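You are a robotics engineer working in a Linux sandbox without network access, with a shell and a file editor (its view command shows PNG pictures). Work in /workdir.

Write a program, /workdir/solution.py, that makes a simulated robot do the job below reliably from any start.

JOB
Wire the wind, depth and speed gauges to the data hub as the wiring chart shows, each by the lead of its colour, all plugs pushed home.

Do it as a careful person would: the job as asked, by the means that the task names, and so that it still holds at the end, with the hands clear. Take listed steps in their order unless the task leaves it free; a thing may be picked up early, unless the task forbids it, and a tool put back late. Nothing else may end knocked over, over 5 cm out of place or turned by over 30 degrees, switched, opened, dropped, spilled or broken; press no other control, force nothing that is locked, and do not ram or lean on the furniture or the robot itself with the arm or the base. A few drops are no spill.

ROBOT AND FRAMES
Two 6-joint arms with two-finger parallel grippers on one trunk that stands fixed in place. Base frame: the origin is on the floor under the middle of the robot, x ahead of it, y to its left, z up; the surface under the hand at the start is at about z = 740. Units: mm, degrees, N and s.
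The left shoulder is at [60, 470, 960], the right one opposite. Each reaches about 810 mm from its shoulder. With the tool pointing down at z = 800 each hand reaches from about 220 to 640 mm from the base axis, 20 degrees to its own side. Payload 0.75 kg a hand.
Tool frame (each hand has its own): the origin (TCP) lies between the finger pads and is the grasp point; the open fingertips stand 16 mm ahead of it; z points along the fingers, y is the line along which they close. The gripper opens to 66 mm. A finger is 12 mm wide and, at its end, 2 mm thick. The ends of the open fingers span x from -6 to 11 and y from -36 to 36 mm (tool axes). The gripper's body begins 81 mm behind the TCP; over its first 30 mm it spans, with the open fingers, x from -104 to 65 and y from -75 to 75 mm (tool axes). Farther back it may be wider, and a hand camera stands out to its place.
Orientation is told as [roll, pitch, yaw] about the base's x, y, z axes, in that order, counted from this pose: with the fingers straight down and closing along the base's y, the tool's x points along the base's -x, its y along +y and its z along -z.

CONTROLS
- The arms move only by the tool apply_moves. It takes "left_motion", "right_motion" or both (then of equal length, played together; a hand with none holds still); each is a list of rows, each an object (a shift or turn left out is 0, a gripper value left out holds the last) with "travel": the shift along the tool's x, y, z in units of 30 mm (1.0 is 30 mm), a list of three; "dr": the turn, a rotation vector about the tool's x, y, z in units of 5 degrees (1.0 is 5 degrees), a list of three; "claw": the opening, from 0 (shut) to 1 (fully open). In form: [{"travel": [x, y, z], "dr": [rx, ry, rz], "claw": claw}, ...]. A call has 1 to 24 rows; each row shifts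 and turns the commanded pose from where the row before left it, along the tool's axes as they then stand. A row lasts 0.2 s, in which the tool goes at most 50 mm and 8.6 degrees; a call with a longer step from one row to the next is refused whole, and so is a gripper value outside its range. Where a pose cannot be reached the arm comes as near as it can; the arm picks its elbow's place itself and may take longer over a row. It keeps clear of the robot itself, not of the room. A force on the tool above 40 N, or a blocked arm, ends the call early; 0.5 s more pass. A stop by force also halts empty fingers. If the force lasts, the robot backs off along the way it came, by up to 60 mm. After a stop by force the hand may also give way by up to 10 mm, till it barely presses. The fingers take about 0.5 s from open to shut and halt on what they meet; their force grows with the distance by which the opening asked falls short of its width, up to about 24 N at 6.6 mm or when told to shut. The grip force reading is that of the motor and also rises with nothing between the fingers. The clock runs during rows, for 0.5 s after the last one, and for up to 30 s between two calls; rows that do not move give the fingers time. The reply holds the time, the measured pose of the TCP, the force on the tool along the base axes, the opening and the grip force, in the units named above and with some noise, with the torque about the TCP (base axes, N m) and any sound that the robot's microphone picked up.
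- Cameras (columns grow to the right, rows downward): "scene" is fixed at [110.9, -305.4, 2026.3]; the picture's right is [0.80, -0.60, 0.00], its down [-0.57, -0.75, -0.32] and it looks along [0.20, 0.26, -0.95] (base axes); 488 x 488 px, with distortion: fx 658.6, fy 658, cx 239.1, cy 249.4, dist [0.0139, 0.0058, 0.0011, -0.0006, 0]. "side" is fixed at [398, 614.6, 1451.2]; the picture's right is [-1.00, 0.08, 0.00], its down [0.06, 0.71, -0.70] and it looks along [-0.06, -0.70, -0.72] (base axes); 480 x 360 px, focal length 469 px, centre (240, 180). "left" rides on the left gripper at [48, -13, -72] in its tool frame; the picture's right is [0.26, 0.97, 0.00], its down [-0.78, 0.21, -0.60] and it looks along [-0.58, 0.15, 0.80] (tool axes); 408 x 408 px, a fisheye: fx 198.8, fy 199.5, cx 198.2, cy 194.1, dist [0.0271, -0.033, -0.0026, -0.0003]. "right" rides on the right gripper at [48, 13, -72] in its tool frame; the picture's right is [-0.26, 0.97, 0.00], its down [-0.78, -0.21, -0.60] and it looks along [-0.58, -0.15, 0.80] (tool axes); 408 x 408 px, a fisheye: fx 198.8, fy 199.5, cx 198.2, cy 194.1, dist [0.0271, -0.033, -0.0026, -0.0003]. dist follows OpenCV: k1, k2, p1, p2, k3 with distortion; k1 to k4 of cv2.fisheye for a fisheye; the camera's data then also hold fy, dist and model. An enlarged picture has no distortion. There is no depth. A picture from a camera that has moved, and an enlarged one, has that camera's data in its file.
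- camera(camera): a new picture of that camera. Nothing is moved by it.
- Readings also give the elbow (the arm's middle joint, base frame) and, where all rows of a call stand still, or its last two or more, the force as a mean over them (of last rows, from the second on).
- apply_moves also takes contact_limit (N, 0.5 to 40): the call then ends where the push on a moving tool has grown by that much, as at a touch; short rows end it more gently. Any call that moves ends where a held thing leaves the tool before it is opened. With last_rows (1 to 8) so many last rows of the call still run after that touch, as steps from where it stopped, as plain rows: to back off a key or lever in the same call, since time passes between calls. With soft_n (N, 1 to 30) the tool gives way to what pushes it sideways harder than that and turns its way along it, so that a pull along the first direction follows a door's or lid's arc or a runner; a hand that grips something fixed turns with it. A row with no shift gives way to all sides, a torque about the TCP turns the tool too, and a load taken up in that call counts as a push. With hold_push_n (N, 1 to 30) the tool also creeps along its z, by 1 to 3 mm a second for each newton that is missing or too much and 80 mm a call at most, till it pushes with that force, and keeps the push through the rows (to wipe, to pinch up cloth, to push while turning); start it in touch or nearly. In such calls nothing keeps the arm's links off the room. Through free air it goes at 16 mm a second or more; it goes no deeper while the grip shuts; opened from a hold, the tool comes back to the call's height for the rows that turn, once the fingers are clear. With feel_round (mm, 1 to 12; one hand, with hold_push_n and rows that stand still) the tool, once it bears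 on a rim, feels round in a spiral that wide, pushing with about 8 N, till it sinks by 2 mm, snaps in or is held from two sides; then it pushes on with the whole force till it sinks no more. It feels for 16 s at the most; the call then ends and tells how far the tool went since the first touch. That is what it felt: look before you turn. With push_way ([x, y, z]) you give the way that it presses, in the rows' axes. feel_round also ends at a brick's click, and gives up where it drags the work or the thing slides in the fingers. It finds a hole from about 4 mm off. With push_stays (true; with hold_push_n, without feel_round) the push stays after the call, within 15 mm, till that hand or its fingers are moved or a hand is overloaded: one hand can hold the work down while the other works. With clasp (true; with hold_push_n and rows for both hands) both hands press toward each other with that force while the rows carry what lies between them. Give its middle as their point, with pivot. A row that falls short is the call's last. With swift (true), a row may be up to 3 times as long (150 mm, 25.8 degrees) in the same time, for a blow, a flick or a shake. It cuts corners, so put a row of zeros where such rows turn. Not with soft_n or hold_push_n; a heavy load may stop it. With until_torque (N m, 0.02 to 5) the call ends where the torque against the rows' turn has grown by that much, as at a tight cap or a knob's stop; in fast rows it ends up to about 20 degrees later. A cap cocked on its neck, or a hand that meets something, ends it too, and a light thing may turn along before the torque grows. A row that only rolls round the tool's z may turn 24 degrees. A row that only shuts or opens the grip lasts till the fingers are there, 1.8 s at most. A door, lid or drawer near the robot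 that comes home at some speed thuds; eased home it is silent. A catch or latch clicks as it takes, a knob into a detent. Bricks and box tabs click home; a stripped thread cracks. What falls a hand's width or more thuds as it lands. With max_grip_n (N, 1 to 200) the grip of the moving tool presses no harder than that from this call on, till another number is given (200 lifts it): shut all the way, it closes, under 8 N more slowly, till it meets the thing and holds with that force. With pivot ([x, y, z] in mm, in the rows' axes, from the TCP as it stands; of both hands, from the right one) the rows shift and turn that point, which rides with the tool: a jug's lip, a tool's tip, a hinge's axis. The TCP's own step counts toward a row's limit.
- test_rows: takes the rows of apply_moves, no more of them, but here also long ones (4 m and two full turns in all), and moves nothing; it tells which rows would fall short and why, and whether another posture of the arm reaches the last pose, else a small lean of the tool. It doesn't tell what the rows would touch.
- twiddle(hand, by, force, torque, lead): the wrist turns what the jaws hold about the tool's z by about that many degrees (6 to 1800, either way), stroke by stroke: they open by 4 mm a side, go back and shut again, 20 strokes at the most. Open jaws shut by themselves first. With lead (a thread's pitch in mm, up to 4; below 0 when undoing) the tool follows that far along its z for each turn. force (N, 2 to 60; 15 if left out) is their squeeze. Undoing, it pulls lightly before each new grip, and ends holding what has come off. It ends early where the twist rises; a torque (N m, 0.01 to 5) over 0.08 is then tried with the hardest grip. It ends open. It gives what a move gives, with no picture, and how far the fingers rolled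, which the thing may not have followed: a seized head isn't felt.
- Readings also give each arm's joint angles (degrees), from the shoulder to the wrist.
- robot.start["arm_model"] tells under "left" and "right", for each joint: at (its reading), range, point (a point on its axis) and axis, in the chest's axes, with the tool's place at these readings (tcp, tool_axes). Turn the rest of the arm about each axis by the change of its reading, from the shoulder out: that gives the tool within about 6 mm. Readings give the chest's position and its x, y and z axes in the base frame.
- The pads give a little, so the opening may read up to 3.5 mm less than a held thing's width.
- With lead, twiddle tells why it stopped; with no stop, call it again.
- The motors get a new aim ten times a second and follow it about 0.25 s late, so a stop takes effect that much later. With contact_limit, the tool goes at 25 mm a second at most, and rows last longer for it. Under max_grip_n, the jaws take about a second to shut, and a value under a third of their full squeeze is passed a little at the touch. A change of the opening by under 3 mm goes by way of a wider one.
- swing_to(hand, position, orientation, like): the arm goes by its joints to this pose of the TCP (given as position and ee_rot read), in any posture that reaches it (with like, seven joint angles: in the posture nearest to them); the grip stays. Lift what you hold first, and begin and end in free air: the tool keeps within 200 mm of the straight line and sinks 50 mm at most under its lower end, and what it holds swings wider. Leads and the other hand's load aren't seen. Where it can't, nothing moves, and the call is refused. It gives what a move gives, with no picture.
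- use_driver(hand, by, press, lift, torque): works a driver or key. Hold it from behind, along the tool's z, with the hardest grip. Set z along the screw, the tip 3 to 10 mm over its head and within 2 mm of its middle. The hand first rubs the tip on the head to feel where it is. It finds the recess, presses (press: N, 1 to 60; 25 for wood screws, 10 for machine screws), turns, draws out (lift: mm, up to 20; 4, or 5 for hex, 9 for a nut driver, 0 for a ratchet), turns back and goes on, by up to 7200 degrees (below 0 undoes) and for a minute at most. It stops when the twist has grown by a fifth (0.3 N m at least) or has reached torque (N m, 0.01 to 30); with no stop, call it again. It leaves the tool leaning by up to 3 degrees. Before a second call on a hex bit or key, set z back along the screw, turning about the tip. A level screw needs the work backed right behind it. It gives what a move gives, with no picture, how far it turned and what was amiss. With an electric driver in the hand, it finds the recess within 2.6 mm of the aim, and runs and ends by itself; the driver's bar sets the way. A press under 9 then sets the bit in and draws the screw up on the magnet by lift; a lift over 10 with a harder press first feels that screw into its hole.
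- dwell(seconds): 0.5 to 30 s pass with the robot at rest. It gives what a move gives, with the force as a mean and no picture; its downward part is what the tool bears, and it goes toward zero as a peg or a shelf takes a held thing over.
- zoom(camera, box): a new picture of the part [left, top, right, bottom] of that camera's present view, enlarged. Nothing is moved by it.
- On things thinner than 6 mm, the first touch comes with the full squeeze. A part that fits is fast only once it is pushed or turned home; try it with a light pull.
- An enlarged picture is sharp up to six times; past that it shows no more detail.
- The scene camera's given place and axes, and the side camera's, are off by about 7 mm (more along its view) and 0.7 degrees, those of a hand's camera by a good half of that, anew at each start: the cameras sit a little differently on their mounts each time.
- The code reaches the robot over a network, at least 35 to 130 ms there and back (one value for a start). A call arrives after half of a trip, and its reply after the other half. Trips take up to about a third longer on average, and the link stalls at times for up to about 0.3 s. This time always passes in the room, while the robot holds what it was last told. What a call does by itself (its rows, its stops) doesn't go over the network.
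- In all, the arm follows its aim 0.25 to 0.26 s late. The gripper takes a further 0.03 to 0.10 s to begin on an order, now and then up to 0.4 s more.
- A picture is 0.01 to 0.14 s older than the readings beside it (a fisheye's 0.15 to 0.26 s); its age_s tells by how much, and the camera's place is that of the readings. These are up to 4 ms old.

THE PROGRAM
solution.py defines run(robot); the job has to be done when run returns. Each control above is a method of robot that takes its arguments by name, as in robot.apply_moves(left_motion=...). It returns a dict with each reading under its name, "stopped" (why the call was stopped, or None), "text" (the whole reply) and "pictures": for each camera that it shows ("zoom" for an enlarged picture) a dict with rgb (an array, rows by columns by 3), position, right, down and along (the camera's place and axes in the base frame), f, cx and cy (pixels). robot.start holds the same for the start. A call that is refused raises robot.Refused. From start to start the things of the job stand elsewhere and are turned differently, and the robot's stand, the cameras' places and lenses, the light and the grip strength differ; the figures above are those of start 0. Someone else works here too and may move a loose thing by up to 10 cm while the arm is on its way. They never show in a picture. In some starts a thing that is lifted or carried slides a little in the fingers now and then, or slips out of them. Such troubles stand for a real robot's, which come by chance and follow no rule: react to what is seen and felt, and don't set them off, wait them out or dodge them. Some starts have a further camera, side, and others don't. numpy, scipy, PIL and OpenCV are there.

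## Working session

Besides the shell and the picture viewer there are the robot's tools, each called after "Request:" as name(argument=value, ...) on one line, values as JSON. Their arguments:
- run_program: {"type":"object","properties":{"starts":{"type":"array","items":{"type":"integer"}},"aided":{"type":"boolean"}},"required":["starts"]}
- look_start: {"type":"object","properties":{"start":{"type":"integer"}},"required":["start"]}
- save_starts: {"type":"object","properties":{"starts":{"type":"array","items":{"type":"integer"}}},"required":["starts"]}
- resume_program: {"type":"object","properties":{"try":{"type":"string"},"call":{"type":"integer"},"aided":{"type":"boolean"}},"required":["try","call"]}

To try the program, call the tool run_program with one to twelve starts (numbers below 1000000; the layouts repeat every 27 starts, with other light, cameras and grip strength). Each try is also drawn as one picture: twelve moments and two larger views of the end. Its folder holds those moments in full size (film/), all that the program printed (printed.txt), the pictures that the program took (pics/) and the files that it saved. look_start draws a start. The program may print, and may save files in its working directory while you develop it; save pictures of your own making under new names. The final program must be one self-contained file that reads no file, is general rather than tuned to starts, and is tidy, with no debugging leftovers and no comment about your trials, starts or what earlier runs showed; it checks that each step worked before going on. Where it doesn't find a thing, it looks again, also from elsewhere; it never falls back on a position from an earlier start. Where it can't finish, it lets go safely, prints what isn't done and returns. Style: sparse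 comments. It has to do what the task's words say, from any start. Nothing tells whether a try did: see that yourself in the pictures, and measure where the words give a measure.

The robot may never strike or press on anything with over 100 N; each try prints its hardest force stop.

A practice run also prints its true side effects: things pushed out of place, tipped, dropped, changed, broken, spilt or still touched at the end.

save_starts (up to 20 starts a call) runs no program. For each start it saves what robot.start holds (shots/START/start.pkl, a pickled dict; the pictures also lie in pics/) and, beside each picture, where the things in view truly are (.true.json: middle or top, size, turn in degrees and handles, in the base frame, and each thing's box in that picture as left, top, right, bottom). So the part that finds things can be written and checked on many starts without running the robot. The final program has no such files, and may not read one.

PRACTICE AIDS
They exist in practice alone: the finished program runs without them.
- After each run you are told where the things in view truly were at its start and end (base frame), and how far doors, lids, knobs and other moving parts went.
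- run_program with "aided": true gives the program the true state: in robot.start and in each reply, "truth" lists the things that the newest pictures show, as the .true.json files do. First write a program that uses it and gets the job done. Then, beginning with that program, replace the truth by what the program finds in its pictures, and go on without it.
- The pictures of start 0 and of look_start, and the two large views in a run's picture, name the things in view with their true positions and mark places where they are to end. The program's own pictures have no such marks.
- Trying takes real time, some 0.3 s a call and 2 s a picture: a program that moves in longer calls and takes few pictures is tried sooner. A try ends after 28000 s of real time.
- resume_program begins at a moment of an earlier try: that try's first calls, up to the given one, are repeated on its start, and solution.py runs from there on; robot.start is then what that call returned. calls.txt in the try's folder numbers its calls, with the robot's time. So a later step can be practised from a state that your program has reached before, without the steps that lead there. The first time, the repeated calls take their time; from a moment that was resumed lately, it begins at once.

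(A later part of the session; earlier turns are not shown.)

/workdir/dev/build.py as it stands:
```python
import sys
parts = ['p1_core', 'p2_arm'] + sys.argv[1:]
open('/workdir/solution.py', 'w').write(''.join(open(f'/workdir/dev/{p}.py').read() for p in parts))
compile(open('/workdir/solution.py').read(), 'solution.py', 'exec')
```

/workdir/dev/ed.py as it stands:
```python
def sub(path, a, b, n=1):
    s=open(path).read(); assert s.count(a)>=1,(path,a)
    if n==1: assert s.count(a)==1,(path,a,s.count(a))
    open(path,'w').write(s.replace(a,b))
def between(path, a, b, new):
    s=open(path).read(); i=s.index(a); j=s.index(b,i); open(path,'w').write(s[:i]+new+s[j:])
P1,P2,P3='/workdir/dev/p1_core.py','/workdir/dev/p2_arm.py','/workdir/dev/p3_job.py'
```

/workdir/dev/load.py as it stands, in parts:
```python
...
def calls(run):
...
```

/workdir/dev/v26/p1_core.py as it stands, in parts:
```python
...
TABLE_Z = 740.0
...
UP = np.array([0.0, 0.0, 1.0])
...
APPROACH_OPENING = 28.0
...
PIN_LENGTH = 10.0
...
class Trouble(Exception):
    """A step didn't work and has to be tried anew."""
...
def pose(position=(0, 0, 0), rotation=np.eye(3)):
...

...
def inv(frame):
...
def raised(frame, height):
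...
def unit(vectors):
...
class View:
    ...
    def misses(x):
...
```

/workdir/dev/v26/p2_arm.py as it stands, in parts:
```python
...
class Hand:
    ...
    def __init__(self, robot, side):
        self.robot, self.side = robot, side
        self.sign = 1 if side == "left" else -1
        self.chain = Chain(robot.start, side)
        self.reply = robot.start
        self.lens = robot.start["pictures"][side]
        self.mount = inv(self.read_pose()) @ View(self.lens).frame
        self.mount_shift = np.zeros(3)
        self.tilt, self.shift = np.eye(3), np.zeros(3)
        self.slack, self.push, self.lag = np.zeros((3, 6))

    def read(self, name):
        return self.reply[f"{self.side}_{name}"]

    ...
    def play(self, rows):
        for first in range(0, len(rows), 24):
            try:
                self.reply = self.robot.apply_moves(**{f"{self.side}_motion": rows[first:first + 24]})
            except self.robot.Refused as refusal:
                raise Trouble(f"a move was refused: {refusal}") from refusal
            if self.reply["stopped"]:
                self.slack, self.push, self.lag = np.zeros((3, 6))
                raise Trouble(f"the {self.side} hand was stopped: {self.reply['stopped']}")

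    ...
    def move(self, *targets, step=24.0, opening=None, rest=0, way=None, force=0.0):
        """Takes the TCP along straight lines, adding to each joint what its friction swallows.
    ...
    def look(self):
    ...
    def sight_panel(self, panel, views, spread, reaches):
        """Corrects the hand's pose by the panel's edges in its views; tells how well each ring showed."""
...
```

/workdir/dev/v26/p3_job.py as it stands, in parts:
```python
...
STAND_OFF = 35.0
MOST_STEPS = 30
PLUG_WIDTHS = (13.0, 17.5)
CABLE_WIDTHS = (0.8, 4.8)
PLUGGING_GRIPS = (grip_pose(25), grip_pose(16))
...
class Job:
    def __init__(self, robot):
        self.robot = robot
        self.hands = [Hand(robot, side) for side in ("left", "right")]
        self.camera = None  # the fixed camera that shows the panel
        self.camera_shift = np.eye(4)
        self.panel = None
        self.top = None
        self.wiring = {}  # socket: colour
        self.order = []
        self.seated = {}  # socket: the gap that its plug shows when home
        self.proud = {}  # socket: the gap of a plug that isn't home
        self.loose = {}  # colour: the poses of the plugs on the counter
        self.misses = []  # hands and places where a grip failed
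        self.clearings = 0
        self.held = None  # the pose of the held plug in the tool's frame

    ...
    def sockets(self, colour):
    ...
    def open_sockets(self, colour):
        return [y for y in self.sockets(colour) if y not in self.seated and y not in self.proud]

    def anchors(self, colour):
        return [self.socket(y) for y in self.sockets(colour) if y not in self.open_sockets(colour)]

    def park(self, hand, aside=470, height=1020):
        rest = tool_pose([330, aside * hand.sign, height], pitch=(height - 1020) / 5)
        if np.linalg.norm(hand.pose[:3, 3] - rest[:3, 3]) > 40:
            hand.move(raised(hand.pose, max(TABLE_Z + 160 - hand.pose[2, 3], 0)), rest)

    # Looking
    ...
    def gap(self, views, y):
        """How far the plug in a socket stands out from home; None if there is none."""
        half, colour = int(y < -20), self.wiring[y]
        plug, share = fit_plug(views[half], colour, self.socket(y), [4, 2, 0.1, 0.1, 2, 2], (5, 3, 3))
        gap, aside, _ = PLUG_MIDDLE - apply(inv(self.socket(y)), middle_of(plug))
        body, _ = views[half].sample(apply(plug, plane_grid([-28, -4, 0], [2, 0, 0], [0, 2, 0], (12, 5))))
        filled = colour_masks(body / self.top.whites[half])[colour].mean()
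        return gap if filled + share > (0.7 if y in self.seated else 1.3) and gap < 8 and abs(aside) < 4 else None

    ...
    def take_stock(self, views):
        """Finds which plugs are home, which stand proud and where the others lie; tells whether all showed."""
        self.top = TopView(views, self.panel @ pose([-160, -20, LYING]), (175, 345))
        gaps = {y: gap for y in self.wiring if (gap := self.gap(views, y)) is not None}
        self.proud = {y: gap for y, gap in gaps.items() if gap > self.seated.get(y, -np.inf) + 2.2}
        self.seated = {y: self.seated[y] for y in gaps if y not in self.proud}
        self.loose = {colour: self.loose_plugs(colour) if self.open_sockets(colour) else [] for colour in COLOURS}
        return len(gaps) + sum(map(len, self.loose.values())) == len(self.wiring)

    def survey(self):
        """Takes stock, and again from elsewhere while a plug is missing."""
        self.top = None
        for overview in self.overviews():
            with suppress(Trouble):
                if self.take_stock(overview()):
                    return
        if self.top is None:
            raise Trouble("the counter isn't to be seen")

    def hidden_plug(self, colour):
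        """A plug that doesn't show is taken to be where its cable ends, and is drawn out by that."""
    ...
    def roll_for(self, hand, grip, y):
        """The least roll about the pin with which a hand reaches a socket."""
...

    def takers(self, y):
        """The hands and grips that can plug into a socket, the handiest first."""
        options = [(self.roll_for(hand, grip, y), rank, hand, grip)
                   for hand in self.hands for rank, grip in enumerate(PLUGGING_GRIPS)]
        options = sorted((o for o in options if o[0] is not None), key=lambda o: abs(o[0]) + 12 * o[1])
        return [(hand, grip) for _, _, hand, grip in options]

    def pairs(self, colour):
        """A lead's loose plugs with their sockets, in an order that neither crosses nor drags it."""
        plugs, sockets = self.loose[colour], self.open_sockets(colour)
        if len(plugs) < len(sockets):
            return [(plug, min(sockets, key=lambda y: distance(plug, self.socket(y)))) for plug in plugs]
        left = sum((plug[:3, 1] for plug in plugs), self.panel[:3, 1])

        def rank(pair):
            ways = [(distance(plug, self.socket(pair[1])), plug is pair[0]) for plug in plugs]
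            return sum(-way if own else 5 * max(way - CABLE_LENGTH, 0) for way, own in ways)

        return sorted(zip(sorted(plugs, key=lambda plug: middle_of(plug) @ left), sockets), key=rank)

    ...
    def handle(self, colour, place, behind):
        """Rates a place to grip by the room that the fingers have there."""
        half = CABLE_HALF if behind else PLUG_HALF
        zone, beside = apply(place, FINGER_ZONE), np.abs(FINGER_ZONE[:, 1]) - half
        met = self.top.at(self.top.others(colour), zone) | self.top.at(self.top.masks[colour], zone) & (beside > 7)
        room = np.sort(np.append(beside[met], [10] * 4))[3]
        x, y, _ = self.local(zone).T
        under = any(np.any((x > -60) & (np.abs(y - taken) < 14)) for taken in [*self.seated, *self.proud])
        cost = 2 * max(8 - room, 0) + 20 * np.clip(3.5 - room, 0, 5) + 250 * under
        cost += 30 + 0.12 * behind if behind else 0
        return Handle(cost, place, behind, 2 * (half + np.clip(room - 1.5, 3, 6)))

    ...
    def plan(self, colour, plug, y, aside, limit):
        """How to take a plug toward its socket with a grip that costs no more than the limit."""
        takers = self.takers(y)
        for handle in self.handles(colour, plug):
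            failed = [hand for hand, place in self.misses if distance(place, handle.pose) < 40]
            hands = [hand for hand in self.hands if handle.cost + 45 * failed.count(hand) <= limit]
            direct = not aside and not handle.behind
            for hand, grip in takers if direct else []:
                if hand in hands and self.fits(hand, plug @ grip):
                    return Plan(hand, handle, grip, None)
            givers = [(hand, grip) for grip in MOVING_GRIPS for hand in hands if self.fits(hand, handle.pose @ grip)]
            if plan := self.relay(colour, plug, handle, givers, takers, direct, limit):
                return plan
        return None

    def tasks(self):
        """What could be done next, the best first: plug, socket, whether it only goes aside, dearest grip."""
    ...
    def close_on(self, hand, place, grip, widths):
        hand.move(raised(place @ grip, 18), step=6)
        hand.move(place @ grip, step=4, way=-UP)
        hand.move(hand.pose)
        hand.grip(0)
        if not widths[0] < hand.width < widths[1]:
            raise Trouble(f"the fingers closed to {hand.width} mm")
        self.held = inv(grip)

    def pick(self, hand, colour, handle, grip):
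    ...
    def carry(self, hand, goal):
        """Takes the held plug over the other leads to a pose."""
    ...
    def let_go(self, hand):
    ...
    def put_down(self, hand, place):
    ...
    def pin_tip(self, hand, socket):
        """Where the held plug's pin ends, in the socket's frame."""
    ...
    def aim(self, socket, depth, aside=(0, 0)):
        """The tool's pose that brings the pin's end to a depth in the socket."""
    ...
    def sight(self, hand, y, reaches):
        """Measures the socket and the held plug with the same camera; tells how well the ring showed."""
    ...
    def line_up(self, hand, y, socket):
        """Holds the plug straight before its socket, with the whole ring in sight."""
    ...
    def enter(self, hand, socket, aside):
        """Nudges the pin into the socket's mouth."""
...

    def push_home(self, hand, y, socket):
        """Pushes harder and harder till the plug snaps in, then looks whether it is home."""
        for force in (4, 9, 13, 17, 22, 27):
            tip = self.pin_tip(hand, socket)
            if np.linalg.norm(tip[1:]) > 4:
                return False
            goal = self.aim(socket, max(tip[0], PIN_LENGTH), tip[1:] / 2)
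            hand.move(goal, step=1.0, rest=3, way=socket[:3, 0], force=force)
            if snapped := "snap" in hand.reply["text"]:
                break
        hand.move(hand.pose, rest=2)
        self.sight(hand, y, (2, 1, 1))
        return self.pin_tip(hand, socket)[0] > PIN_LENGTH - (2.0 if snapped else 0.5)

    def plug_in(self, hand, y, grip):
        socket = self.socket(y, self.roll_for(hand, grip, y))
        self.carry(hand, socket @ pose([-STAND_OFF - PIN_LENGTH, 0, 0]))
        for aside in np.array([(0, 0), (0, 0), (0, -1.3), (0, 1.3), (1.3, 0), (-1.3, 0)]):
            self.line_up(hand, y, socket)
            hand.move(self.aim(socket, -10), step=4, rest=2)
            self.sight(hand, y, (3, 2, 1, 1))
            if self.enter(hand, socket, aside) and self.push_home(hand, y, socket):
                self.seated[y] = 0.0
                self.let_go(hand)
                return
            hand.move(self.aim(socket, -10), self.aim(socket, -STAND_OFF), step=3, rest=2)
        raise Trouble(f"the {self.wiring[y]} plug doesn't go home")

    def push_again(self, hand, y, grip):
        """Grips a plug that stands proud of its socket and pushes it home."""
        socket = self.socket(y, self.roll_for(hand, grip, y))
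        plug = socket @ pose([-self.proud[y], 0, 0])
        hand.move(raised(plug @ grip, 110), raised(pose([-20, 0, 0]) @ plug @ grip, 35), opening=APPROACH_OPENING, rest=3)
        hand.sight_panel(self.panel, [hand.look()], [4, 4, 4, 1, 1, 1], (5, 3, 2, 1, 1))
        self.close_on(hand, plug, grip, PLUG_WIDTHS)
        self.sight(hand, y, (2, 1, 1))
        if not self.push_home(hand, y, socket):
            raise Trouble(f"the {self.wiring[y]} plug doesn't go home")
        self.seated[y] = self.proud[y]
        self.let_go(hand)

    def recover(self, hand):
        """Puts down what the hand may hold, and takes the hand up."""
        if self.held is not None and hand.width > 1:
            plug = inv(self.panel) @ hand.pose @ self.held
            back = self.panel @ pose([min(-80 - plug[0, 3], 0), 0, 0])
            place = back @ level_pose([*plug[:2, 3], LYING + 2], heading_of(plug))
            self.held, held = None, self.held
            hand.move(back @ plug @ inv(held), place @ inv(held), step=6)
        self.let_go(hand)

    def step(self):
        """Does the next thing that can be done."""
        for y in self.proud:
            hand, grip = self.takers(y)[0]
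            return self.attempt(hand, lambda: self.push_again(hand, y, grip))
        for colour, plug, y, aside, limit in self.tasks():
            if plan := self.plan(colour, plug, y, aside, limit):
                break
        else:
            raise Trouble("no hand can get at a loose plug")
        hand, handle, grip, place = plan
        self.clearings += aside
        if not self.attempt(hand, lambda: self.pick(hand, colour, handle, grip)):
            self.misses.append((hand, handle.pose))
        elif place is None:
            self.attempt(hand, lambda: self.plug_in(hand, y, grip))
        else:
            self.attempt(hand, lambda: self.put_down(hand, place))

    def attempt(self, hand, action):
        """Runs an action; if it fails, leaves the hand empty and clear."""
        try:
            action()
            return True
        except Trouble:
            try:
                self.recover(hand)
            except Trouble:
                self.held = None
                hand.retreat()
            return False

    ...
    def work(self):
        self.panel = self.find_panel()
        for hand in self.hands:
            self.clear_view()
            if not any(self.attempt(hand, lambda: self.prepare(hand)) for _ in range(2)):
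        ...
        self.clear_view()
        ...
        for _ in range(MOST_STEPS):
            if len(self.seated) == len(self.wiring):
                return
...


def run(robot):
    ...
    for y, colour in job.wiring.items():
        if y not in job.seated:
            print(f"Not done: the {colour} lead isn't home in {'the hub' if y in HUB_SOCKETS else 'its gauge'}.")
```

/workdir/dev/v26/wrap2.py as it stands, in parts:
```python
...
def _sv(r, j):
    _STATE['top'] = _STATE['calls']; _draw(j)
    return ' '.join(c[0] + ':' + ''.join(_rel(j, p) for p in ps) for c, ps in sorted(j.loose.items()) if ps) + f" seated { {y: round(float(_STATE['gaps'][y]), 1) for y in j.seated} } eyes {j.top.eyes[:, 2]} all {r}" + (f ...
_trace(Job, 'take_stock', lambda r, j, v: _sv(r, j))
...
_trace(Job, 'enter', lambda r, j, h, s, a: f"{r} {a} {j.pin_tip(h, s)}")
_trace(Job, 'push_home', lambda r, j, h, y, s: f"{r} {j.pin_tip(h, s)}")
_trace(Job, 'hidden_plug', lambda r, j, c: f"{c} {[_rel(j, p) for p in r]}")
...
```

```bash
cd /workdir; python3 - <<'E'
import sys; sys.path.insert(0,'/workdir/dev')
from ed import *
sub(P3,'''        self.seated = {}  # socket: the gap that its plug shows when home
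        self.proud = {}  # socket: the gap of a plug that isn't home
        self.loose = {}  # colour: the poses of the plugs on the counter
        self.misses = []  # hands and places where a grip failed
''','''        self.gaps = {}  # socket: how far the plug in it seems to stand out
        self.snapped = {}  # socket: the widest gap with which its plug still counts as home
        self.loose = {}  # colour: the poses of the plugs on the counter
        self.misses = []  # hands and places where a grip failed
        self.jams = []  # hands and sockets where plugging in failed
''')
sub(P3,"if y not in self.seated and y not in self.proud]","if y not in self.gaps]")
sub(P3,'''        return [self.socket(y) for y in self.sockets(colour) if y not in self.open_sockets(colour)]
''','''        return [self.socket(y) for y in self.sockets(colour) if y in self.gaps]

    def is_home(self, y):
        return self.gaps.get(y, np.inf) < self.snapped.get(y, -np.inf)
''')
sub(P3,'''            hand.move(raised(hand.pose, max(TABLE_Z + 160 - hand.pose[2, 3], 0)), rest)
''','''            rise = max(TABLE_Z + 160 - hand.pose[2, 3], 0)
            hand.move(pose(rise * (UP + 0.5 * unit(rest[:3, 3] - hand.pose[:3, 3]) * [1, 1, 0])) @ hand.pose, rest)
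''')
sub(P3,"(0.7 if y in self.seated else 1.3)","(0.7 if y in self.snapped else 1.3)")
sub(P3,'''        """Finds which plugs are home, which stand proud and where the others lie; tells whether all showed."""''','''        """Finds the plugs in the sockets and on the counter; tells whether all of them showed."""''')
sub(P3,'''        gaps = {y: gap for y in self.wiring if (gap := self.gap(views, y)) is not None}
        self.proud = {y: gap for y, gap in gaps.items() if gap > self.seated.get(y, -np.inf) + 2.2}
        self.seated = {y: self.seated[y] for y in gaps if y not in self.proud}
''','''        self.gaps = {y: gap for y in self.wiring if (gap := self.gap(views, y)) is not None}
''')
sub(P3,"return len(gaps) + sum(","return len(self.gaps) + sum(")
sub(P3,'''                if self.take_stock(overview()):
                    return
        if self.top is None:
            raise Trouble("the counter isn't to be seen")
''','''                if self.take_stock(overview()):
                    break
        if self.top is None:
            raise Trouble("the counter isn't to be seen")
        self.snapped = {y: gap for y, gap in self.snapped.items() if y in self.gaps}
''')
between(P3,'    def takers(self','    def pairs(self','''    def takers(self, y, leeway):
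        """The hands and grips that can plug into a socket, from the handiest to one worse by the leeway."""
        options = [(abs(roll) + 12 * rank + 25 * self.jams.count((hand, y)), hand, grip)
                   for hand in self.hands for rank, grip in enumerate(PLUGGING_GRIPS)
                   if (roll := self.roll_for(hand, grip, y)) is not None]
        if not options:
            raise Trouble("no hand reaches a socket")
        options.sort(key=lambda option: option[0])
        return [(hand, grip) for cost, hand, grip in options if cost <= options[0][0] + leeway]

''')
sub(P3,"for taken in [*self.seated, *self.proud])","for taken in self.gaps)")
sub(P3,"takers = self.takers(y)\n","takers = self.takers(y, limit / 3.5)\n")
between(P3,'    def push_home(self','    def recover(self','''    def push_home(self, hand, y, socket):
        """Pushes harder and harder till the plug snaps in, then looks whether it is home."""
        for force in (4, 9, 13, 17, 22, 27):
            tip = self.pin_tip(hand, socket)
            if np.linalg.norm(tip[1:]) > 4 or hand.heard_snap:
                break
            goal = self.aim(socket, max(tip[0], PIN_LENGTH), tip[1:] / 2)
            hand.move(goal, step=1.0, rest=3, way=socket[:3, 0], force=force)
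        hand.move(hand.pose, rest=2)
        if hand.heard_snap:
            self.snapped.setdefault(y, WIDEST_GAP)
        if y not in self.snapped:
            return False
        self.sight(hand, y, (2, 1, 1))
        return self.pin_tip(hand, socket)[0] > PIN_LENGTH - WIDEST_GAP

    def plug_in(self, hand, y, grip):
        socket = self.socket(y, self.roll_for(hand, grip, y))
        self.carry(hand, socket @ pose([-STAND_OFF - PIN_LENGTH, 0, 0]))
        for aside in np.array([(0, 0), (0, 0), (0, -1.3), (0, 1.3), (1.3, 0), (-1.3, 0)]):
            self.line_up(hand, y, socket)
            hand.move(self.aim(socket, -10), step=4, rest=2)
            self.sight(hand, y, (3, 2, 1, 1))
            if self.enter(hand, socket, aside) and self.push_home(hand, y, socket):
                return self.let_go(hand)
            self.snapped.pop(y, None)
            hand.heard_snap = False
            hand.move(self.aim(socket, -10), self.aim(socket, -STAND_OFF), step=3, rest=2)
        raise Trouble(f"the {self.wiring[y]} plug doesn't go home")

    def push_again(self, hand, y, grip):
        """Grips a plug that stands proud of its socket and pushes it home."""
        socket = self.socket(y, self.roll_for(hand, grip, y))
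        plug = socket @ pose([-self.gaps[y], 0, 0])
        stations = raised(pose([-40, 0, 0]) @ plug @ grip, 100), raised(pose([-20, 0, 0]) @ plug @ grip, 35)
        hand.move(*stations, opening=APPROACH_OPENING, rest=3)
        hand.sight_panel(self.panel, [hand.look()], [4, 4, 4, 1, 1, 1], (5, 3, 2, 1, 1))
        self.close_on(hand, plug, grip, PLUG_WIDTHS)
        self.sight(hand, y, (2, 1, 1))
        if not self.push_home(hand, y, socket):
            raise Trouble(f"the {self.wiring[y]} plug doesn't go home")
        if not hand.heard_snap:
            self.snapped[y] = self.gaps[y] + 1
        self.let_go(hand)

''')
sub(P3,"        self.held = inv(grip)\n","        self.held, hand.heard_snap = inv(grip), False\n")
between(P3,'    def step(self','    def attempt(self','''    def step(self):
        """Does the next thing that can be done."""
        for y in self.gaps:
            if not self.is_home(y):
                hand, grip = self.takers(y, 0)[0]
                if not self.attempt(hand, lambda: self.push_again(hand, y, grip)):
                    self.jams.append((hand, y))
                return
        for colour, plug, y, aside, limit in self.tasks():
            if plan := self.plan(colour, plug, y, aside, limit):
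                break
        else:
            raise Trouble("no hand can get at a loose plug")
        hand, handle, grip, place = plan
        self.clearings += aside
        if not self.attempt(hand, lambda: self.pick(hand, colour, handle, grip)):
            self.misses.append((hand, handle.pose))
        elif place is not None:
            self.attempt(hand, lambda: self.put_down(hand, place))
        elif not self.attempt(hand, lambda: self.plug_in(hand, y, grip)):
            self.jams.append((hand, y))

''')
sub(P3,"if len(self.seated) == len(self.wiring):","if all(map(self.is_home, self.wiring)):")
sub(P3,"if y not in job.seated:","if not job.is_home(y):")
sub(P3,"MOST_STEPS = 30\n","WIDEST_GAP = 2.2\nMOST_STEPS = 30\n")
sub(P2,"        self.slack, self.push, self.lag = np.zeros((3, 6))\n\n    def read(","        self.slack, self.push, self.lag = np.zeros((3, 6))\n        self.heard_snap = False\n\n    def read(")
sub(P2,'''            if self.reply["stopped"]:''','''            self.heard_snap |= "snap" in self.reply["text"]
            if self.reply["stopped"]:''')
sub('dev/wrap2.py','''f" seated { {y: round(float(_STATE['gaps'][y]), 1) for y in j.seated} } eyes {j.top.eyes[:, 2]} all {r}" + (f" PROUD {j.proud}" if j.proud else '')''','''f" gaps { {y: round(float(g), 1) for y, g in j.gaps.items()} } z{j.top.eyes[0, 2]:.0f} {r}" + (" PROUD" if not all(map(j.is_home, j.gaps)) else '')''')
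E
grep -n "seated\|proud" dev/p3_job.py dev/wrap*.py; grep -h -B3 -A6 "heard: snap" runs/027_start4/log.txt | head -12 | cut -c1-120
python3 - <<'E'
import sys; sys.path.insert(0,'/workdir/dev')
from load import *
import collections
c=collections.Counter()
for run in ('027_start4','027_start3','027_start7'):
    for n,kw,r in calls(run):
        t=r.get('text') or ''
        if 'snap' in t: c[n]+=1; last=t
print(c); print(last)
E
```

```text
dev/p3_job.py:519:        """Grips a plug that stands proud of its socket and pushes it home."""
[112  184]       tip [ 6.  -0.5 -0.5] push 4 [-7.5, 3.3, 4.5]
[113  186]       tip [ 7.8 -0.2 -3. ] push 9 [-15.6, 8.9, -1.3]
[114  188]       tip [ 8.1 -0.3 -2.9] push 13 [-7.1, -2.9, -0.9]
[115  190]    SOUND heard: snap
[115  190]       tip [10.2  0.1  0.7] push 17 [-17.0, 6.5, -3.6]
[118  191] sight ring 0.08 tip [ 9.3 -0.2  0.8] apex [-18.7  -0.2  -3.6] pitch 14.2 shift [-20.3   4.2  -1.8] tilt [ 2. 
[118  191] push_home True [ 9.3 -0.2  0.8]
[121  195] plug_in 
[124  200] take_stock b:(-189,-268 h1)(-235,-85 h46) r:(-71,-156 h-7) y:(-80,178 h-14)(-111,86 h-22) seated {-55.0: 0.7}
[124  200] plan red (-71,-156 h-7) -> -237.5: right pitch 25 roll 0
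--
[142  229]       tip [ 2.9 -0.4 -0.6] push  [-9.8, -8.0, 4.1]
Counter({'apply_moves': 17})
time: 493.6
left_position: [502.8, 193.7, 790.6]
left_ee_rot: [-4.3, -23.4, 0.3]
left_ft_force: [-13.8, 5.3, -2.1]
left_mean force: [-14.42, 5.02, -2.22]
left_torque: [-0.11, 0.25, 0.1]
left_gripper_width: 14.8
left_finger_force: 33.5
left_joint angles: [35.7, 35.3, 0.0, 95.8, -20.9, 28.9, 51.7]
left_elbow: [239.9, 340.0, 1170.9]
right_position: [327.5, -465.0, 1029.8]
right_ee_rot: [2.8, -1.1, 0.2]
right_ft_force: [2.1, 0.0, 0.0]
right_mean force: [1.71, 0.31, -0.29]
right_torque: [0.04, -0.06, 0.01]
right_gripper_width: 27.7
right_finger_force: 0.1
right_joint angles: [-1.1, -17.7, 0.0, 114.3, 2.9, 82.4, -1.7]
right_elbow: [25.9, -469.1, 1264.1]
left joints allow a turn about the tool's z of: [220.0, -120.0]
chest position: [0.0, -0.0, 960.0]
chest axes: [[1.0, 0.0, 0.0001], [0.0, 1.0, 0.0], [-0.0001, 0.0, 1.0]]
heard: snap
```

```bash
cd /workdir; python3 - <<'E'
import sys; sys.path.insert(0,'/workdir/dev')
from ed import *
between(P3,'    def push_home(self','    def recover(self','''    def push_home(self, hand, socket):
        """Pushes harder and harder; tells whether the plug snapped in."""
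        for force in (4, 9, 13, 17, 22, 27):
            tip = self.pin_tip(hand, socket)
            if hand.heard_snap or np.linalg.norm(tip[1:]) > 4:
                break
            goal = self.aim(socket, max(tip[0], PIN_LENGTH), tip[1:] / 2)
            hand.move(goal, step=1.0, rest=3, way=socket[:3, 0], force=force)
        hand.move(hand.pose, rest=2)
        return hand.heard_snap

    def plug_in(self, hand, y, grip):
        socket = self.socket(y, self.roll_for(hand, grip, y))
        self.carry(hand, socket @ pose([-STAND_OFF - PIN_LENGTH, 0, 0]))
        for aside in np.array([(0, 0), (0, 0), (0, -1.3), (0, 1.3), (1.3, 0), (-1.3, 0)]):
            self.line_up(hand, y, socket)
            hand.move(self.aim(socket, -10), step=4, rest=2)
            self.sight(hand, y, (3, 2, 1, 1))
            if self.enter(hand, socket, aside) and self.push_home(hand, socket):
                return self.let_go(hand)
            hand.move(self.aim(socket, -10), self.aim(socket, -STAND_OFF), step=3, rest=2)
        raise Trouble(f"the {self.wiring[y]} plug doesn't go home")

    def push_again(self, hand, y, grip):
        """Grips a plug that seems to stand proud of its socket and pushes it home."""
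        socket = self.socket(y, self.roll_for(hand, grip, y))
        plug = socket @ pose([-self.gaps[y], 0, 0])
        stations = raised(pose([-50, 0, 0]) @ plug @ grip, 100), raised(pose([-20, 0, 0]) @ plug @ grip, 35)
        hand.move(*stations, opening=APPROACH_OPENING, rest=3)
        hand.sight_panel(self.panel, [hand.look()], [4, 4, 4, 1, 1, 1], (5, 3, 2, 1, 1))
        self.close_on(hand, plug, grip, PLUG_WIDTHS)
        self.sight(hand, y, (2, 1, 1))
        if not self.push_home(hand, socket):
            self.sight(hand, y, (2, 1, 1))
            if y not in self.snapped or self.pin_tip(hand, socket)[0] < PIN_LENGTH - WIDEST_GAP:
                raise Trouble(f"the {self.wiring[y]} plug doesn't go home")
            self.snapped[y] = self.gaps[y] + 1
        self.let_go(hand)

''')
sub(P3,"        self.held, hand.heard_snap = inv(grip), False\n","        self.held = inv(grip)\n")
sub(P3,"if self.held is not None and hand.width > 1:","if self.held is not None and hand.width > 1 and not hand.heard_snap:")
sub(P3,'''                hand, grip = self.takers(y, 0)[0]
                if not self.attempt(hand, lambda: self.push_again(hand, y, grip)):
                    self.jams.append((hand, y))
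                return
''','''                hand, grip = self.takers(y, 0)[0]
                return self.seat(self.push_again, hand, y, grip)
''')
sub(P3,'''        elif not self.attempt(hand, lambda: self.plug_in(hand, y, grip)):
            self.jams.append((hand, y))
''','''        else:
            self.seat(self.plug_in, hand, y, grip)

    def seat(self, action, hand, y, grip):
        """Runs an action that is to get a plug home, and notes how it went."""
        if not self.attempt(hand, lambda: action(hand, y, grip)):
            self.jams.append((hand, y))
        if hand.heard_snap:
            self.snapped.setdefault(y, WIDEST_GAP)
''')
sub(P3,'''leaves the hand empty and clear."""
''','''leaves the hand empty and clear."""
        hand.heard_snap = False
''')
sub('dev/wrap2.py',"lambda r, j, h, y, s: f\"{r} {j.pin_tip(h, s)}\")","lambda r, j, h, s: f\"{r} {j.pin_tip(h, s)}\")")
E
python3 dev/build.py p3_job wrap wrap2
```

```text
(no output)
```

Request:
run_program(starts=[3,15,16,17,18,19,21,22])

```text
start 3: the program ran to its end; ended at 986 s after 611 calls; force stops 0; side effects: none; picture: runs/028_start3/film.png
truly, at the start (base frame, mm): yellow lead middle [311.0, 172.0, 743.0]; yellow plug middle [411.0, 244.0, 748.0], turned -77.0 degrees; yellow plug middle [432.0, 150.0, 748.0], turned -77.0 degrees; red lead middle [339.0, -46.0, 743.0]; red plug middle [442.0, 21.0, 748.0], turned -80.0 degrees; red plug middle [459.0, -73.0, 748.0], turned -80.0 degrees; blue lead middle [326.0, -227.0, 743.0]; blue plug middle [413.0, -144.0, 748.0], turned -66.0 degrees; blue plug middle [452.0, -232.0, 748.0], turned -66.0 degrees; red t-shirt middle [365.0, -409.0, 767.0], its own corners (two of the hem, then the upper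 outer ends) [[393.0, -422.0, 746.0], [404.0, -399.0, 746.0], [354.0, -317.0, 745.0], [458.0, -485.0, 745.0]], the middle of its top edge [351.0, -453.0, 745.0], 25% lying open; scrap tray middle [320.0, 335.0, 752.0], turned -90.0 degrees; washing basket middle [488.0, -398.0, 765.0], turned -90.0 degrees; new filter element middle [500.0, 328.0, 776.0], turned -90.0 degrees; yellow t-shirt middle [593.0, -392.0, 778.0], its own corners (two of the hem, then the upper outer ends) [[610.0, -370.0, 745.0], [602.0, -421.0, 746.0], [630.0, -474.0, 745.0], [543.0, -344.0, 745.0]], the middle of its top edge [596.0, -421.0, 811.0], 18% lying open; wiring chart middle [721.0, 10.0, 873.0], turned -88.0 degrees
truly, at the end (base frame, mm): yellow lead middle [405.0, 11.0, 761.0]; yellow plug middle [508.0, 108.0, 782.0], turned -90.0 degrees; yellow plug middle [508.0, -85.0, 782.0], turned -90.0 degrees; red lead middle [404.0, -93.0, 760.0]; red plug middle [508.0, -2.0, 782.0], turned -90.0 degrees; red plug middle [508.0, -185.0, 782.0], turned -89.0 degrees; blue lead middle [193.0, -39.0, 734.0]; blue plug middle [291.0, 43.0, 748.0], turned -74.0 degrees; blue plug middle [306.0, -136.0, 748.0], turned -119.0 degrees; tee bolt middle [419.0, 557.0, 807.0], turned -140.0 degrees; clogged filter element middle [305.0, 535.0, 776.0], turned -90.0 degrees; red t-shirt middle [365.0, -409.0, 767.0], its own corners (two of the hem, then the upper outer ends) [[393.0, -422.0, 746.0], [404.0, -399.0, 746.0], [354.0, -317.0, 745.0], [458.0, -485.0, 745.0]], the middle of its top edge [351.0, -453.0, 745.0], 25% lying open; scrap tray middle [320.0, 335.0, 752.0], turned -90.0 degrees; washing basket middle [488.0, -398.0, 765.0], turned -90.0 degrees; new filter element middle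 [500.0, 328.0, 776.0], turned -90.0 degrees; filter lid middle [520.0, 662.0, 776.0], turned -90.0 degrees
Not done: the blue lead isn't home in its gauge.
Not done: the blue lead isn't home in the hub.
calls 611 troubles 0

start 15: the program ran to its end; ended at 397 s after 248 calls; force stops 0; side effects: none; picture: runs/028_start15/film.png
truly, at the start (base frame, mm): yellow lead middle [301.0, 51.0, 743.0]; yellow plug middle [381.0, 144.0, 748.0], turned -64.0 degrees; yellow plug middle [423.0, 58.0, 748.0], turned -64.0 degrees; red lead middle [341.0, -84.0, 743.0]; red plug middle [449.0, -24.0, 748.0], turned -84.0 degrees; red plug middle [459.0, -120.0, 748.0], turned -84.0 degrees; blue lead middle [285.0, -191.0, 743.0]; blue plug middle [406.0, -168.0, 748.0], turned -102.0 degrees; blue plug middle [386.0, -262.0, 748.0], turned -102.0 degrees; scrap tray middle [320.0, 285.0, 752.0], turned -90.0 degrees; new filter element middle [500.0, 278.0, 776.0], turned -90.0 degrees; red t-shirt middle [365.0, -459.0, 767.0], its own corners (two of the hem, then the upper outer ends) [[393.0, -472.0, 746.0], [404.0, -449.0, 746.0], [354.0, -367.0, 745.0], [458.0, -535.0, 745.0]], the middle of its top edge [351.0, -503.0, 745.0], 25% lying open; wiring chart middle [724.0, -79.0, 873.0], turned -92.0 degrees
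truly, at the end (base frame, mm): yellow lead middle [405.0, -39.0, 761.0]; yellow plug middle [508.0, 57.0, 782.0], turned -90.0 degrees; yellow plug middle [507.0, -135.0, 782.0], turned -91.0 degrees; red lead middle [404.0, -143.0, 761.0]; red plug middle [508.0, -52.0, 782.0], turned -90.0 degrees; red plug middle [508.0, -235.0, 782.0], turned -90.0 degrees; blue lead middle [399.0, 70.0, 760.0]; blue plug middle [508.0, 140.0, 782.0], turned -90.0 degrees; blue plug middle [508.0, 3.0, 781.0], turned -90.0 degrees; tee bolt middle [419.0, 507.0, 807.0], turned -140.0 degrees; clogged filter element middle [305.0, 485.0, 776.0], turned -90.0 degrees; red t-shirt middle [365.0, -459.0, 767.0], its own corners (two of the hem, then the upper outer ends) [[393.0, -472.0, 746.0], [404.0, -449.0, 746.0], [354.0, -367.0, 745.0], [458.0, -535.0, 745.0]], the middle of its top edge [351.0, -503.0, 745.0], 25% lying open; washing basket middle [488.0, -448.0, 765.0], turned -90.0 degrees; scrap tray middle [320.0, 285.0, 752.0], turned -90.0 degrees; filter lid middle [520.0, 612.0, 776.0], turned -90.0 degrees; new filter element middle [500.0, 278.0, 776.0], turned -90.0 degrees
calls 248 troubles 0

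start 16: the program ran to its end; ended at 405 s after 255 calls; force stops 0; side effects: none; picture: runs/028_start16/film.png
truly, at the start (base frame, mm): yellow lead middle [326.0, 114.0, 743.0]; yellow plug middle [423.0, 189.0, 748.0], turned -75.0 degrees; yellow plug middle [447.0, 97.0, 748.0], turned -75.0 degrees; red lead middle [334.0, -31.0, 743.0]; red plug middle [433.0, 41.0, 748.0], turned -77.0 degrees; red plug middle [455.0, -53.0, 748.0], turned -77.0 degrees; blue lead middle [345.0, -173.0, 743.0]; blue plug middle [466.0, -195.0, 748.0], turned -123.0 degrees; blue plug middle [413.0, -275.0, 748.0], turned -123.0 degrees; scrap tray middle [320.0, 285.0, 752.0], turned -90.0 degrees; new filter element middle [500.0, 278.0, 776.0], turned -90.0 degrees; red t-shirt middle [365.0, -459.0, 767.0], its own corners (two of the hem, then the upper outer ends) [[393.0, -472.0, 746.0], [404.0, -449.0, 746.0], [354.0, -367.0, 745.0], [458.0, -535.0, 745.0]], the middle of its top edge [351.0, -503.0, 745.0], 25% lying open; clogged filter element middle [305.0, 485.0, 776.0], turned -90.0 degrees; tee bolt middle [419.0, 507.0, 807.0], turned -140.0 degrees; washing basket middle [488.0, -448.0, 765.0], turned -90.0 degrees
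truly, at the end (base frame, mm): yellow lead middle [404.0, -38.0, 760.0]; yellow plug middle [508.0, 57.0, 782.0], turned -90.0 degrees; yellow plug middle [508.0, -135.0, 781.0], turned -91.0 degrees; red lead middle [403.0, -143.0, 760.0]; red plug middle [508.0, -52.0, 782.0], turned -91.0 degrees; red plug middle [507.0, -235.0, 782.0], turned -90.0 degrees; blue lead middle [400.0, 70.0, 761.0]; blue plug middle [508.0, 140.0, 782.0], turned -90.0 degrees; blue plug middle [508.0, 3.0, 782.0], turned -90.0 degrees; tee bolt middle [419.0, 507.0, 807.0], turned -140.0 degrees; clogged filter element middle [305.0, 485.0, 776.0], turned -90.0 degrees; red t-shirt middle [365.0, -459.0, 767.0], its own corners (two of the hem, then the upper outer ends) [[393.0, -472.0, 746.0], [404.0, -449.0, 746.0], [354.0, -367.0, 745.0], [458.0, -535.0, 745.0]], the middle of its top edge [351.0, -503.0, 745.0], 25% lying open; washing basket middle [488.0, -448.0, 765.0], turned -90.0 degrees; scrap tray middle [320.0, 285.0, 752.0], turned -90.0 degrees; filter lid middle [520.0, 612.0, 776.0], turned -90.0 degrees; new filter element middle [500.0, 278.0, 776.0], turned -90.0 degrees
calls 255 troubles 0

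start 17: the program ran to its end; ended at 480 s after 288 calls; force stops 0; side effects: none; picture: runs/028_start17/film.png
truly, at the start (base frame, mm): yellow lead middle [357.0, 179.0, 743.0]; yellow plug middle [417.0, 286.0, 748.0], turned -53.0 degrees; yellow plug middle [475.0, 210.0, 748.0], turned -53.0 degrees; red lead middle [353.0, 39.0, 743.0]; red plug middle [429.0, 136.0, 748.0], turned -61.0 degrees; red plug middle [476.0, 52.0, 748.0], turned -61.0 degrees; blue lead middle [304.0, -49.0, 745.0]; blue plug middle [428.0, -61.0, 748.0], turned -116.0 degrees; blue plug middle [380.0, -144.0, 748.0], turned -119.0 degrees; red t-shirt middle [365.0, -359.0, 767.0], its own corners (two of the hem, then the upper outer ends) [[393.0, -372.0, 746.0], [404.0, -349.0, 746.0], [354.0, -267.0, 745.0], [458.0, -435.0, 745.0]], the middle of its top edge [351.0, -403.0, 745.0], 25% lying open; washing basket middle [488.0, -348.0, 765.0], turned -90.0 degrees; scrap tray middle [320.0, 385.0, 752.0], turned -90.0 degrees; new filter element middle [500.0, 378.0, 776.0], turned -90.0 degrees; yellow t-shirt middle [593.0, -342.0, 778.0], its own corners (two of the hem, then the upper outer ends) [[610.0, -320.0, 745.0], [602.0, -371.0, 746.0], [630.0, -424.0, 745.0], [543.0, -294.0, 745.0]], the middle of its top edge [596.0, -371.0, 811.0], 18% lying open
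truly, at the end (base frame, mm): yellow lead middle [405.0, 60.0, 760.0]; yellow plug middle [507.0, 158.0, 782.0], turned -90.0 degrees; yellow plug middle [508.0, -35.0, 781.0], turned -90.0 degrees; red lead middle [404.0, -43.0, 760.0]; red plug middle [508.0, 47.0, 782.0], turned -90.0 degrees; red plug middle [508.0, -135.0, 782.0], turned -90.0 degrees; blue lead middle [399.0, 169.0, 760.0]; blue plug middle [507.0, 240.0, 781.0], turned -89.0 degrees; blue plug middle [508.0, 102.0, 782.0], turned -90.0 degrees; tee bolt middle [419.0, 607.0, 807.0], turned -140.0 degrees; clogged filter element middle [305.0, 585.0, 776.0], turned -90.0 degrees; red t-shirt middle [365.0, -359.0, 767.0], its own corners (two of the hem, then the upper outer ends) [[393.0, -372.0, 746.0], [404.0, -349.0, 746.0], [354.0, -267.0, 745.0], [458.0, -435.0, 745.0]], the middle of its top edge [351.0, -403.0, 745.0], 25% lying open; scrap tray middle [320.0, 385.0, 752.0], turned -90.0 degrees; new filter element middle [500.0, 378.0, 776.0], turned -90.0 degrees; washing basket middle [488.0, -348.0, 765.0], turned -90.0 degrees; yellow t-shirt middle [593.0, -342.0, 778.0], its own corners (two of the hem, then the upper outer ends) [[610.0, -320.0, 745.0], [602.0, -371.0, 746.0], [630.0, -424.0, 745.0], [543.0, -294.0, 745.0]], the middle of its top edge [596.0, -371.0, 811.0], 18% lying open
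calls 288 troubles 0

start 18: the program ran to its end; ended at 538 s after 335 calls; force stops 0; side effects: none; picture: runs/028_start18/film.png
truly, at the start (base frame, mm): yellow lead middle [311.0, 229.0, 743.0]; yellow plug middle [442.0, 229.0, 748.0], turned -123.0 degrees; yellow plug middle [389.0, 149.0, 748.0], turned -123.0 degrees; red lead middle [306.0, -49.0, 743.0]; red plug middle [388.0, 43.0, 748.0], turned -65.0 degrees; red plug middle [429.0, -44.0, 748.0], turned -65.0 degrees; blue lead middle [299.0, -131.0, 745.0]; blue plug middle [416.0, -92.0, 748.0], turned -93.0 degrees; blue plug middle [408.0, -188.0, 748.0], turned -96.0 degrees; scrap tray middle [320.0, 335.0, 752.0], turned -90.0 degrees; red t-shirt middle [365.0, -409.0, 767.0], its own corners (two of the hem, then the upper outer ends) [[393.0, -422.0, 746.0], [404.0, -399.0, 746.0], [354.0, -317.0, 745.0], [458.0, -485.0, 745.0]], the middle of its top edge [351.0, -453.0, 745.0], 25% lying open; new filter element middle [500.0, 328.0, 776.0], turned -90.0 degrees; washing basket middle [488.0, -398.0, 765.0], turned -90.0 degrees
truly, at the end (base frame, mm): yellow lead middle [406.0, -1.0, 760.0]; yellow plug middle [508.0, 107.0, 781.0], turned -90.0 degrees; yellow plug middle [507.0, -85.0, 781.0], turned -91.0 degrees; red lead middle [403.0, -95.0, 759.0]; red plug middle [507.0, -3.0, 781.0], turned -88.0 degrees; red plug middle [508.0, -185.0, 782.0], turned -90.0 degrees; blue lead middle [399.0, 120.0, 762.0]; blue plug middle [508.0, 190.0, 782.0], turned -90.0 degrees; blue plug middle [508.0, 52.0, 783.0], turned -90.0 degrees; red t-shirt middle [365.0, -409.0, 767.0], its own corners (two of the hem, then the upper outer ends) [[393.0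, -422.0, 746.0], [404.0, -399.0, 746.0], [354.0, -317.0, 745.0], [458.0, -485.0, 745.0]], the middle of its top edge [351.0, -453.0, 745.0], 25% lying open; scrap tray middle [320.0, 335.0, 752.0], turned -90.0 degrees; washing basket middle [488.0, -398.0, 765.0], turned -90.0 degrees; new filter element middle [500.0, 328.0, 776.0], turned -90.0 degrees; filter lid middle [520.0, 662.0, 776.0], turned -90.0 degrees; yellow t-shirt middle [593.0, -392.0, 778.0], its own corners (two of the hem, then the upper outer ends) [[610.0, -370.0, 745.0], [602.0, -421.0, 746.0], [630.0, -474.0, 745.0], [543.0, -344.0, 745.0]], the middle of its top edge [596.0, -421.0, 811.0], 18% lying open; leaflet middle [714.0, 490.0, 873.0], turned -90.0 degrees
calls 335 troubles 0

start 19: the program ran to its end; ended at 481 s after 296 calls; force stops 0; side effects: none; picture: runs/028_start19/film.png
truly, at the start (base frame, mm): yellow lead middle [350.0, 117.0, 743.0]; yellow plug middle [456.0, 179.0, 748.0], turned -83.0 degrees; yellow plug middle [468.0, 84.0, 748.0], turned -83.0 degrees; red lead middle [332.0, -37.0, 743.0]; red plug middle [428.0, 39.0, 748.0], turned -75.0 degrees; red plug middle [454.0, -54.0, 748.0], turned -75.0 degrees; blue lead middle [253.0, -53.0, 744.0]; blue plug middle [371.0, -23.0, 748.0], turned -97.0 degrees; blue plug middle [358.0, -117.0, 748.0], turned -99.0 degrees; new filter element middle [500.0, 328.0, 776.0], turned -90.0 degrees; scrap tray middle [320.0, 335.0, 752.0], turned -90.0 degrees; tee bolt middle [419.0, 557.0, 807.0], turned -140.0 degrees; clogged filter element middle [305.0, 535.0, 776.0], turned -90.0 degrees; red t-shirt middle [365.0, -409.0, 767.0], its own corners (two of the hem, then the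 upper outer ends) [[393.0, -422.0, 746.0], [404.0, -399.0, 746.0], [354.0, -317.0, 745.0], [458.0, -485.0, 745.0]], the middle of its top edge [351.0, -453.0, 745.0], 25% lying open; wiring chart middle [721.0, 15.0, 873.0], turned -89.0 degrees; washing basket middle [488.0, -398.0, 765.0], turned -90.0 degrees
truly, at the end (base frame, mm): yellow lead middle [405.0, 11.0, 761.0]; yellow plug middle [508.0, 107.0, 782.0], turned -90.0 degrees; yellow plug middle [508.0, -85.0, 782.0], turned -89.0 degrees; red lead middle [404.0, -94.0, 760.0]; red plug middle [508.0, -3.0, 781.0], turned -89.0 degrees; red plug middle [508.0, -185.0, 782.0], turned -90.0 degrees; blue lead middle [399.0, 120.0, 760.0]; blue plug middle [509.0, 190.0, 782.0], turned -90.0 degrees; blue plug middle [507.0, 52.0, 781.0], turned -89.0 degrees; tee bolt middle [419.0, 557.0, 807.0], turned -140.0 degrees; clogged filter element middle [305.0, 535.0, 776.0], turned -90.0 degrees; red t-shirt middle [365.0, -409.0, 767.0], its own corners (two of the hem, then the upper outer ends) [[393.0, -422.0, 746.0], [404.0, -399.0, 746.0], [354.0, -317.0, 745.0], [458.0, -485.0, 745.0]], the middle of its top edge [351.0, -453.0, 745.0], 25% lying open; scrap tray middle [320.0, 335.0, 752.0], turned -90.0 degrees; washing basket middle [488.0, -398.0, 765.0], turned -90.0 degrees; new filter element middle [500.0, 328.0, 776.0], turned -90.0 degrees; filter lid middle [520.0, 662.0, 776.0], turned -90.0 degrees
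calls 296 troubles 4

start 21: the program ran to its end; ended at 888 s after 531 calls; force stops 0; side effects: none; picture: runs/028_start21/film.png
truly, at the start (base frame, mm): yellow lead middle [307.0, 315.0, 743.0]; yellow plug middle [430.0, 320.0, 748.0], turned -110.0 degrees; yellow plug middle [396.0, 231.0, 748.0], turned -110.0 degrees; red lead middle [321.0, 156.0, 743.0]; red plug middle [444.0, 160.0, 748.0], turned -111.0 degrees; red plug middle [409.0, 71.0, 748.0], turned -111.0 degrees; blue lead middle [349.0, 8.0, 743.0]; blue plug middle [469.0, -20.0, 748.0], turned -126.0 degrees; blue plug middle [413.0, -98.0, 748.0], turned -126.0 degrees; red t-shirt middle [365.0, -309.0, 767.0], its own corners (two of the hem, then the upper outer ends) [[393.0, -322.0, 746.0], [404.0, -299.0, 746.0], [354.0, -217.0, 745.0], [458.0, -385.0, 745.0]], the middle of its top edge [351.0, -353.0, 745.0], 25% lying open; washing basket middle [488.0, -298.0, 765.0], turned -90.0 degrees; yellow t-shirt middle [593.0, -292.0, 778.0], its own corners (two of the hem, then the upper outer ends) [[610.0, -270.0, 745.0], [602.0, -321.0, 746.0], [630.0, -374.0, 745.0], [543.0, -244.0, 745.0]], the middle of its top edge [596.0, -321.0, 811.0], 18% lying open; wiring chart middle [722.0, 111.0, 873.0], turned -88.0 degrees; scrap tray middle [320.0, 435.0, 752.0], turned -90.0 degrees; new filter element middle [500.0, 428.0, 776.0], turned -90.0 degrees
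truly, at the end (base frame, mm): yellow lead middle [405.0, 112.0, 759.0]; yellow plug middle [508.0, 207.0, 782.0], turned -90.0 degrees; yellow plug middle [508.0, 15.0, 781.0], turned -90.0 degrees; red lead middle [404.0, 7.0, 760.0]; red plug middle [508.0, 97.0, 782.0], turned -90.0 degrees; red plug middle [508.0, -85.0, 782.0], turned -90.0 degrees; blue lead middle [400.0, 219.0, 760.0]; blue plug middle [508.0, 290.0, 782.0], turned -90.0 degrees; blue plug middle [508.0, 152.0, 782.0], turned -89.0 degrees; tee bolt middle [419.0, 657.0, 807.0], turned -140.0 degrees; scrap tray middle [320.0, 435.0, 752.0], turned -90.0 degrees; clogged filter element middle [305.0, 635.0, 776.0], turned -90.0 degrees; new filter element middle [500.0, 428.0, 776.0], turned -90.0 degrees; red t-shirt middle [365.0, -309.0, 767.0], its own corners (two of the hem, then the upper outer ends) [[393.0, -322.0, 746.0], [404.0, -299.0, 746.0], [354.0, -217.0, 745.0], [458.0, -385.0, 745.0]], the middle of its top edge [351.0, -353.0, 745.0], 25% lying open; washing basket middle [488.0, -298.0, 765.0], turned -90.0 degrees; yellow t-shirt middle [593.0, -292.0, 778.0], its own corners (two of the hem, then the upper outer ends) [[610.0, -270.0, 745.0], [602.0, -321.0, 746.0], [630.0, -374.0, 745.0], [543.0, -244.0, 745.0]], the middle of its top edge [596.0, -321.0, 811.0], 18% lying open
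calls 531 troubles 0

start 22: the program ran to its end; ended at 523 s after 320 calls; force stops 0; side effects: none; picture: runs/028_start22/film.png
truly, at the start (base frame, mm): yellow lead middle [327.0, 205.0, 743.0]; yellow plug middle [439.0, 256.0, 748.0], turned -88.0 degrees; yellow plug middle [442.0, 160.0, 748.0], turned -88.0 degrees; red lead middle [298.0, -39.0, 743.0]; red plug middle [399.0, 31.0, 748.0], turned -79.0 degrees; red plug middle [419.0, -63.0, 748.0], turned -78.0 degrees; blue lead middle [300.0, -88.0, 744.0]; blue plug middle [400.0, -15.0, 748.0], turned -76.0 degrees; blue plug middle [421.0, -109.0, 748.0], turned -77.0 degrees; scrap tray middle [320.0, 335.0, 752.0], turned -90.0 degrees; red t-shirt middle [365.0, -409.0, 767.0], its own corners (two of the hem, then the upper outer ends) [[393.0, -422.0, 746.0], [404.0, -399.0, 746.0], [354.0, -317.0, 745.0], [458.0, -485.0, 745.0]], the middle of its top edge [351.0, -453.0, 745.0], 25% lying open; new filter element middle [500.0, 328.0, 776.0], turned -90.0 degrees; washing basket middle [488.0, -398.0, 765.0], turned -90.0 degrees; yellow t-shirt middle [593.0, -392.0, 778.0], its own corners (two of the hem, then the upper outer ends) [[610.0, -370.0, 745.0], [602.0, -421.0, 746.0], [630.0, -474.0, 745.0], [543.0, -344.0, 745.0]], the middle of its top edge [596.0, -421.0, 811.0], 18% lying open; wiring chart middle [718.0, -1.0, 873.0], turned -89.0 degrees
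truly, at the end (base frame, mm): yellow lead middle [404.0, 14.0, 761.0]; yellow plug middle [507.0, 107.0, 782.0], turned -90.0 degrees; yellow plug middle [507.0, -85.0, 782.0], turned -90.0 degrees; red lead middle [404.0, -94.0, 760.0]; red plug middle [508.0, -3.0, 782.0], turned -90.0 degrees; red plug middle [508.0, -185.0, 782.0], turned -90.0 degrees; blue lead middle [400.0, 120.0, 761.0]; blue plug middle [508.0, 190.0, 782.0], turned -90.0 degrees; blue plug middle [508.0, 52.0, 782.0], turned -89.0 degrees; clogged filter element middle [305.0, 535.0, 776.0], turned -90.0 degrees; red t-shirt middle [365.0, -409.0, 767.0], its own corners (two of the hem, then the upper outer ends) [[393.0, -422.0, 746.0], [404.0, -399.0, 746.0], [354.0, -317.0, 745.0], [458.0, -485.0, 745.0]], the middle of its top edge [351.0, -453.0, 745.0], 25% lying open; scrap tray middle [320.0, 335.0, 752.0], turned -90.0 degrees; washing basket middle [488.0, -398.0, 765.0], turned -90.0 degrees; new filter element middle [500.0, 328.0, 776.0], turned -90.0 degrees; filter lid middle [520.0, 662.0, 776.0], turned -90.0 degrees; yellow t-shirt middle [593.0, -392.0, 778.0], its own corners (two of the hem, then the upper outer ends) [[610.0, -370.0, 745.0], [602.0, -421.0, 746.0], [630.0, -474.0, 745.0], [543.0, -344.0, 745.0]], the middle of its top edge [596.0, -421.0, 811.0], 18% lying open
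calls 320 troubles 1
```

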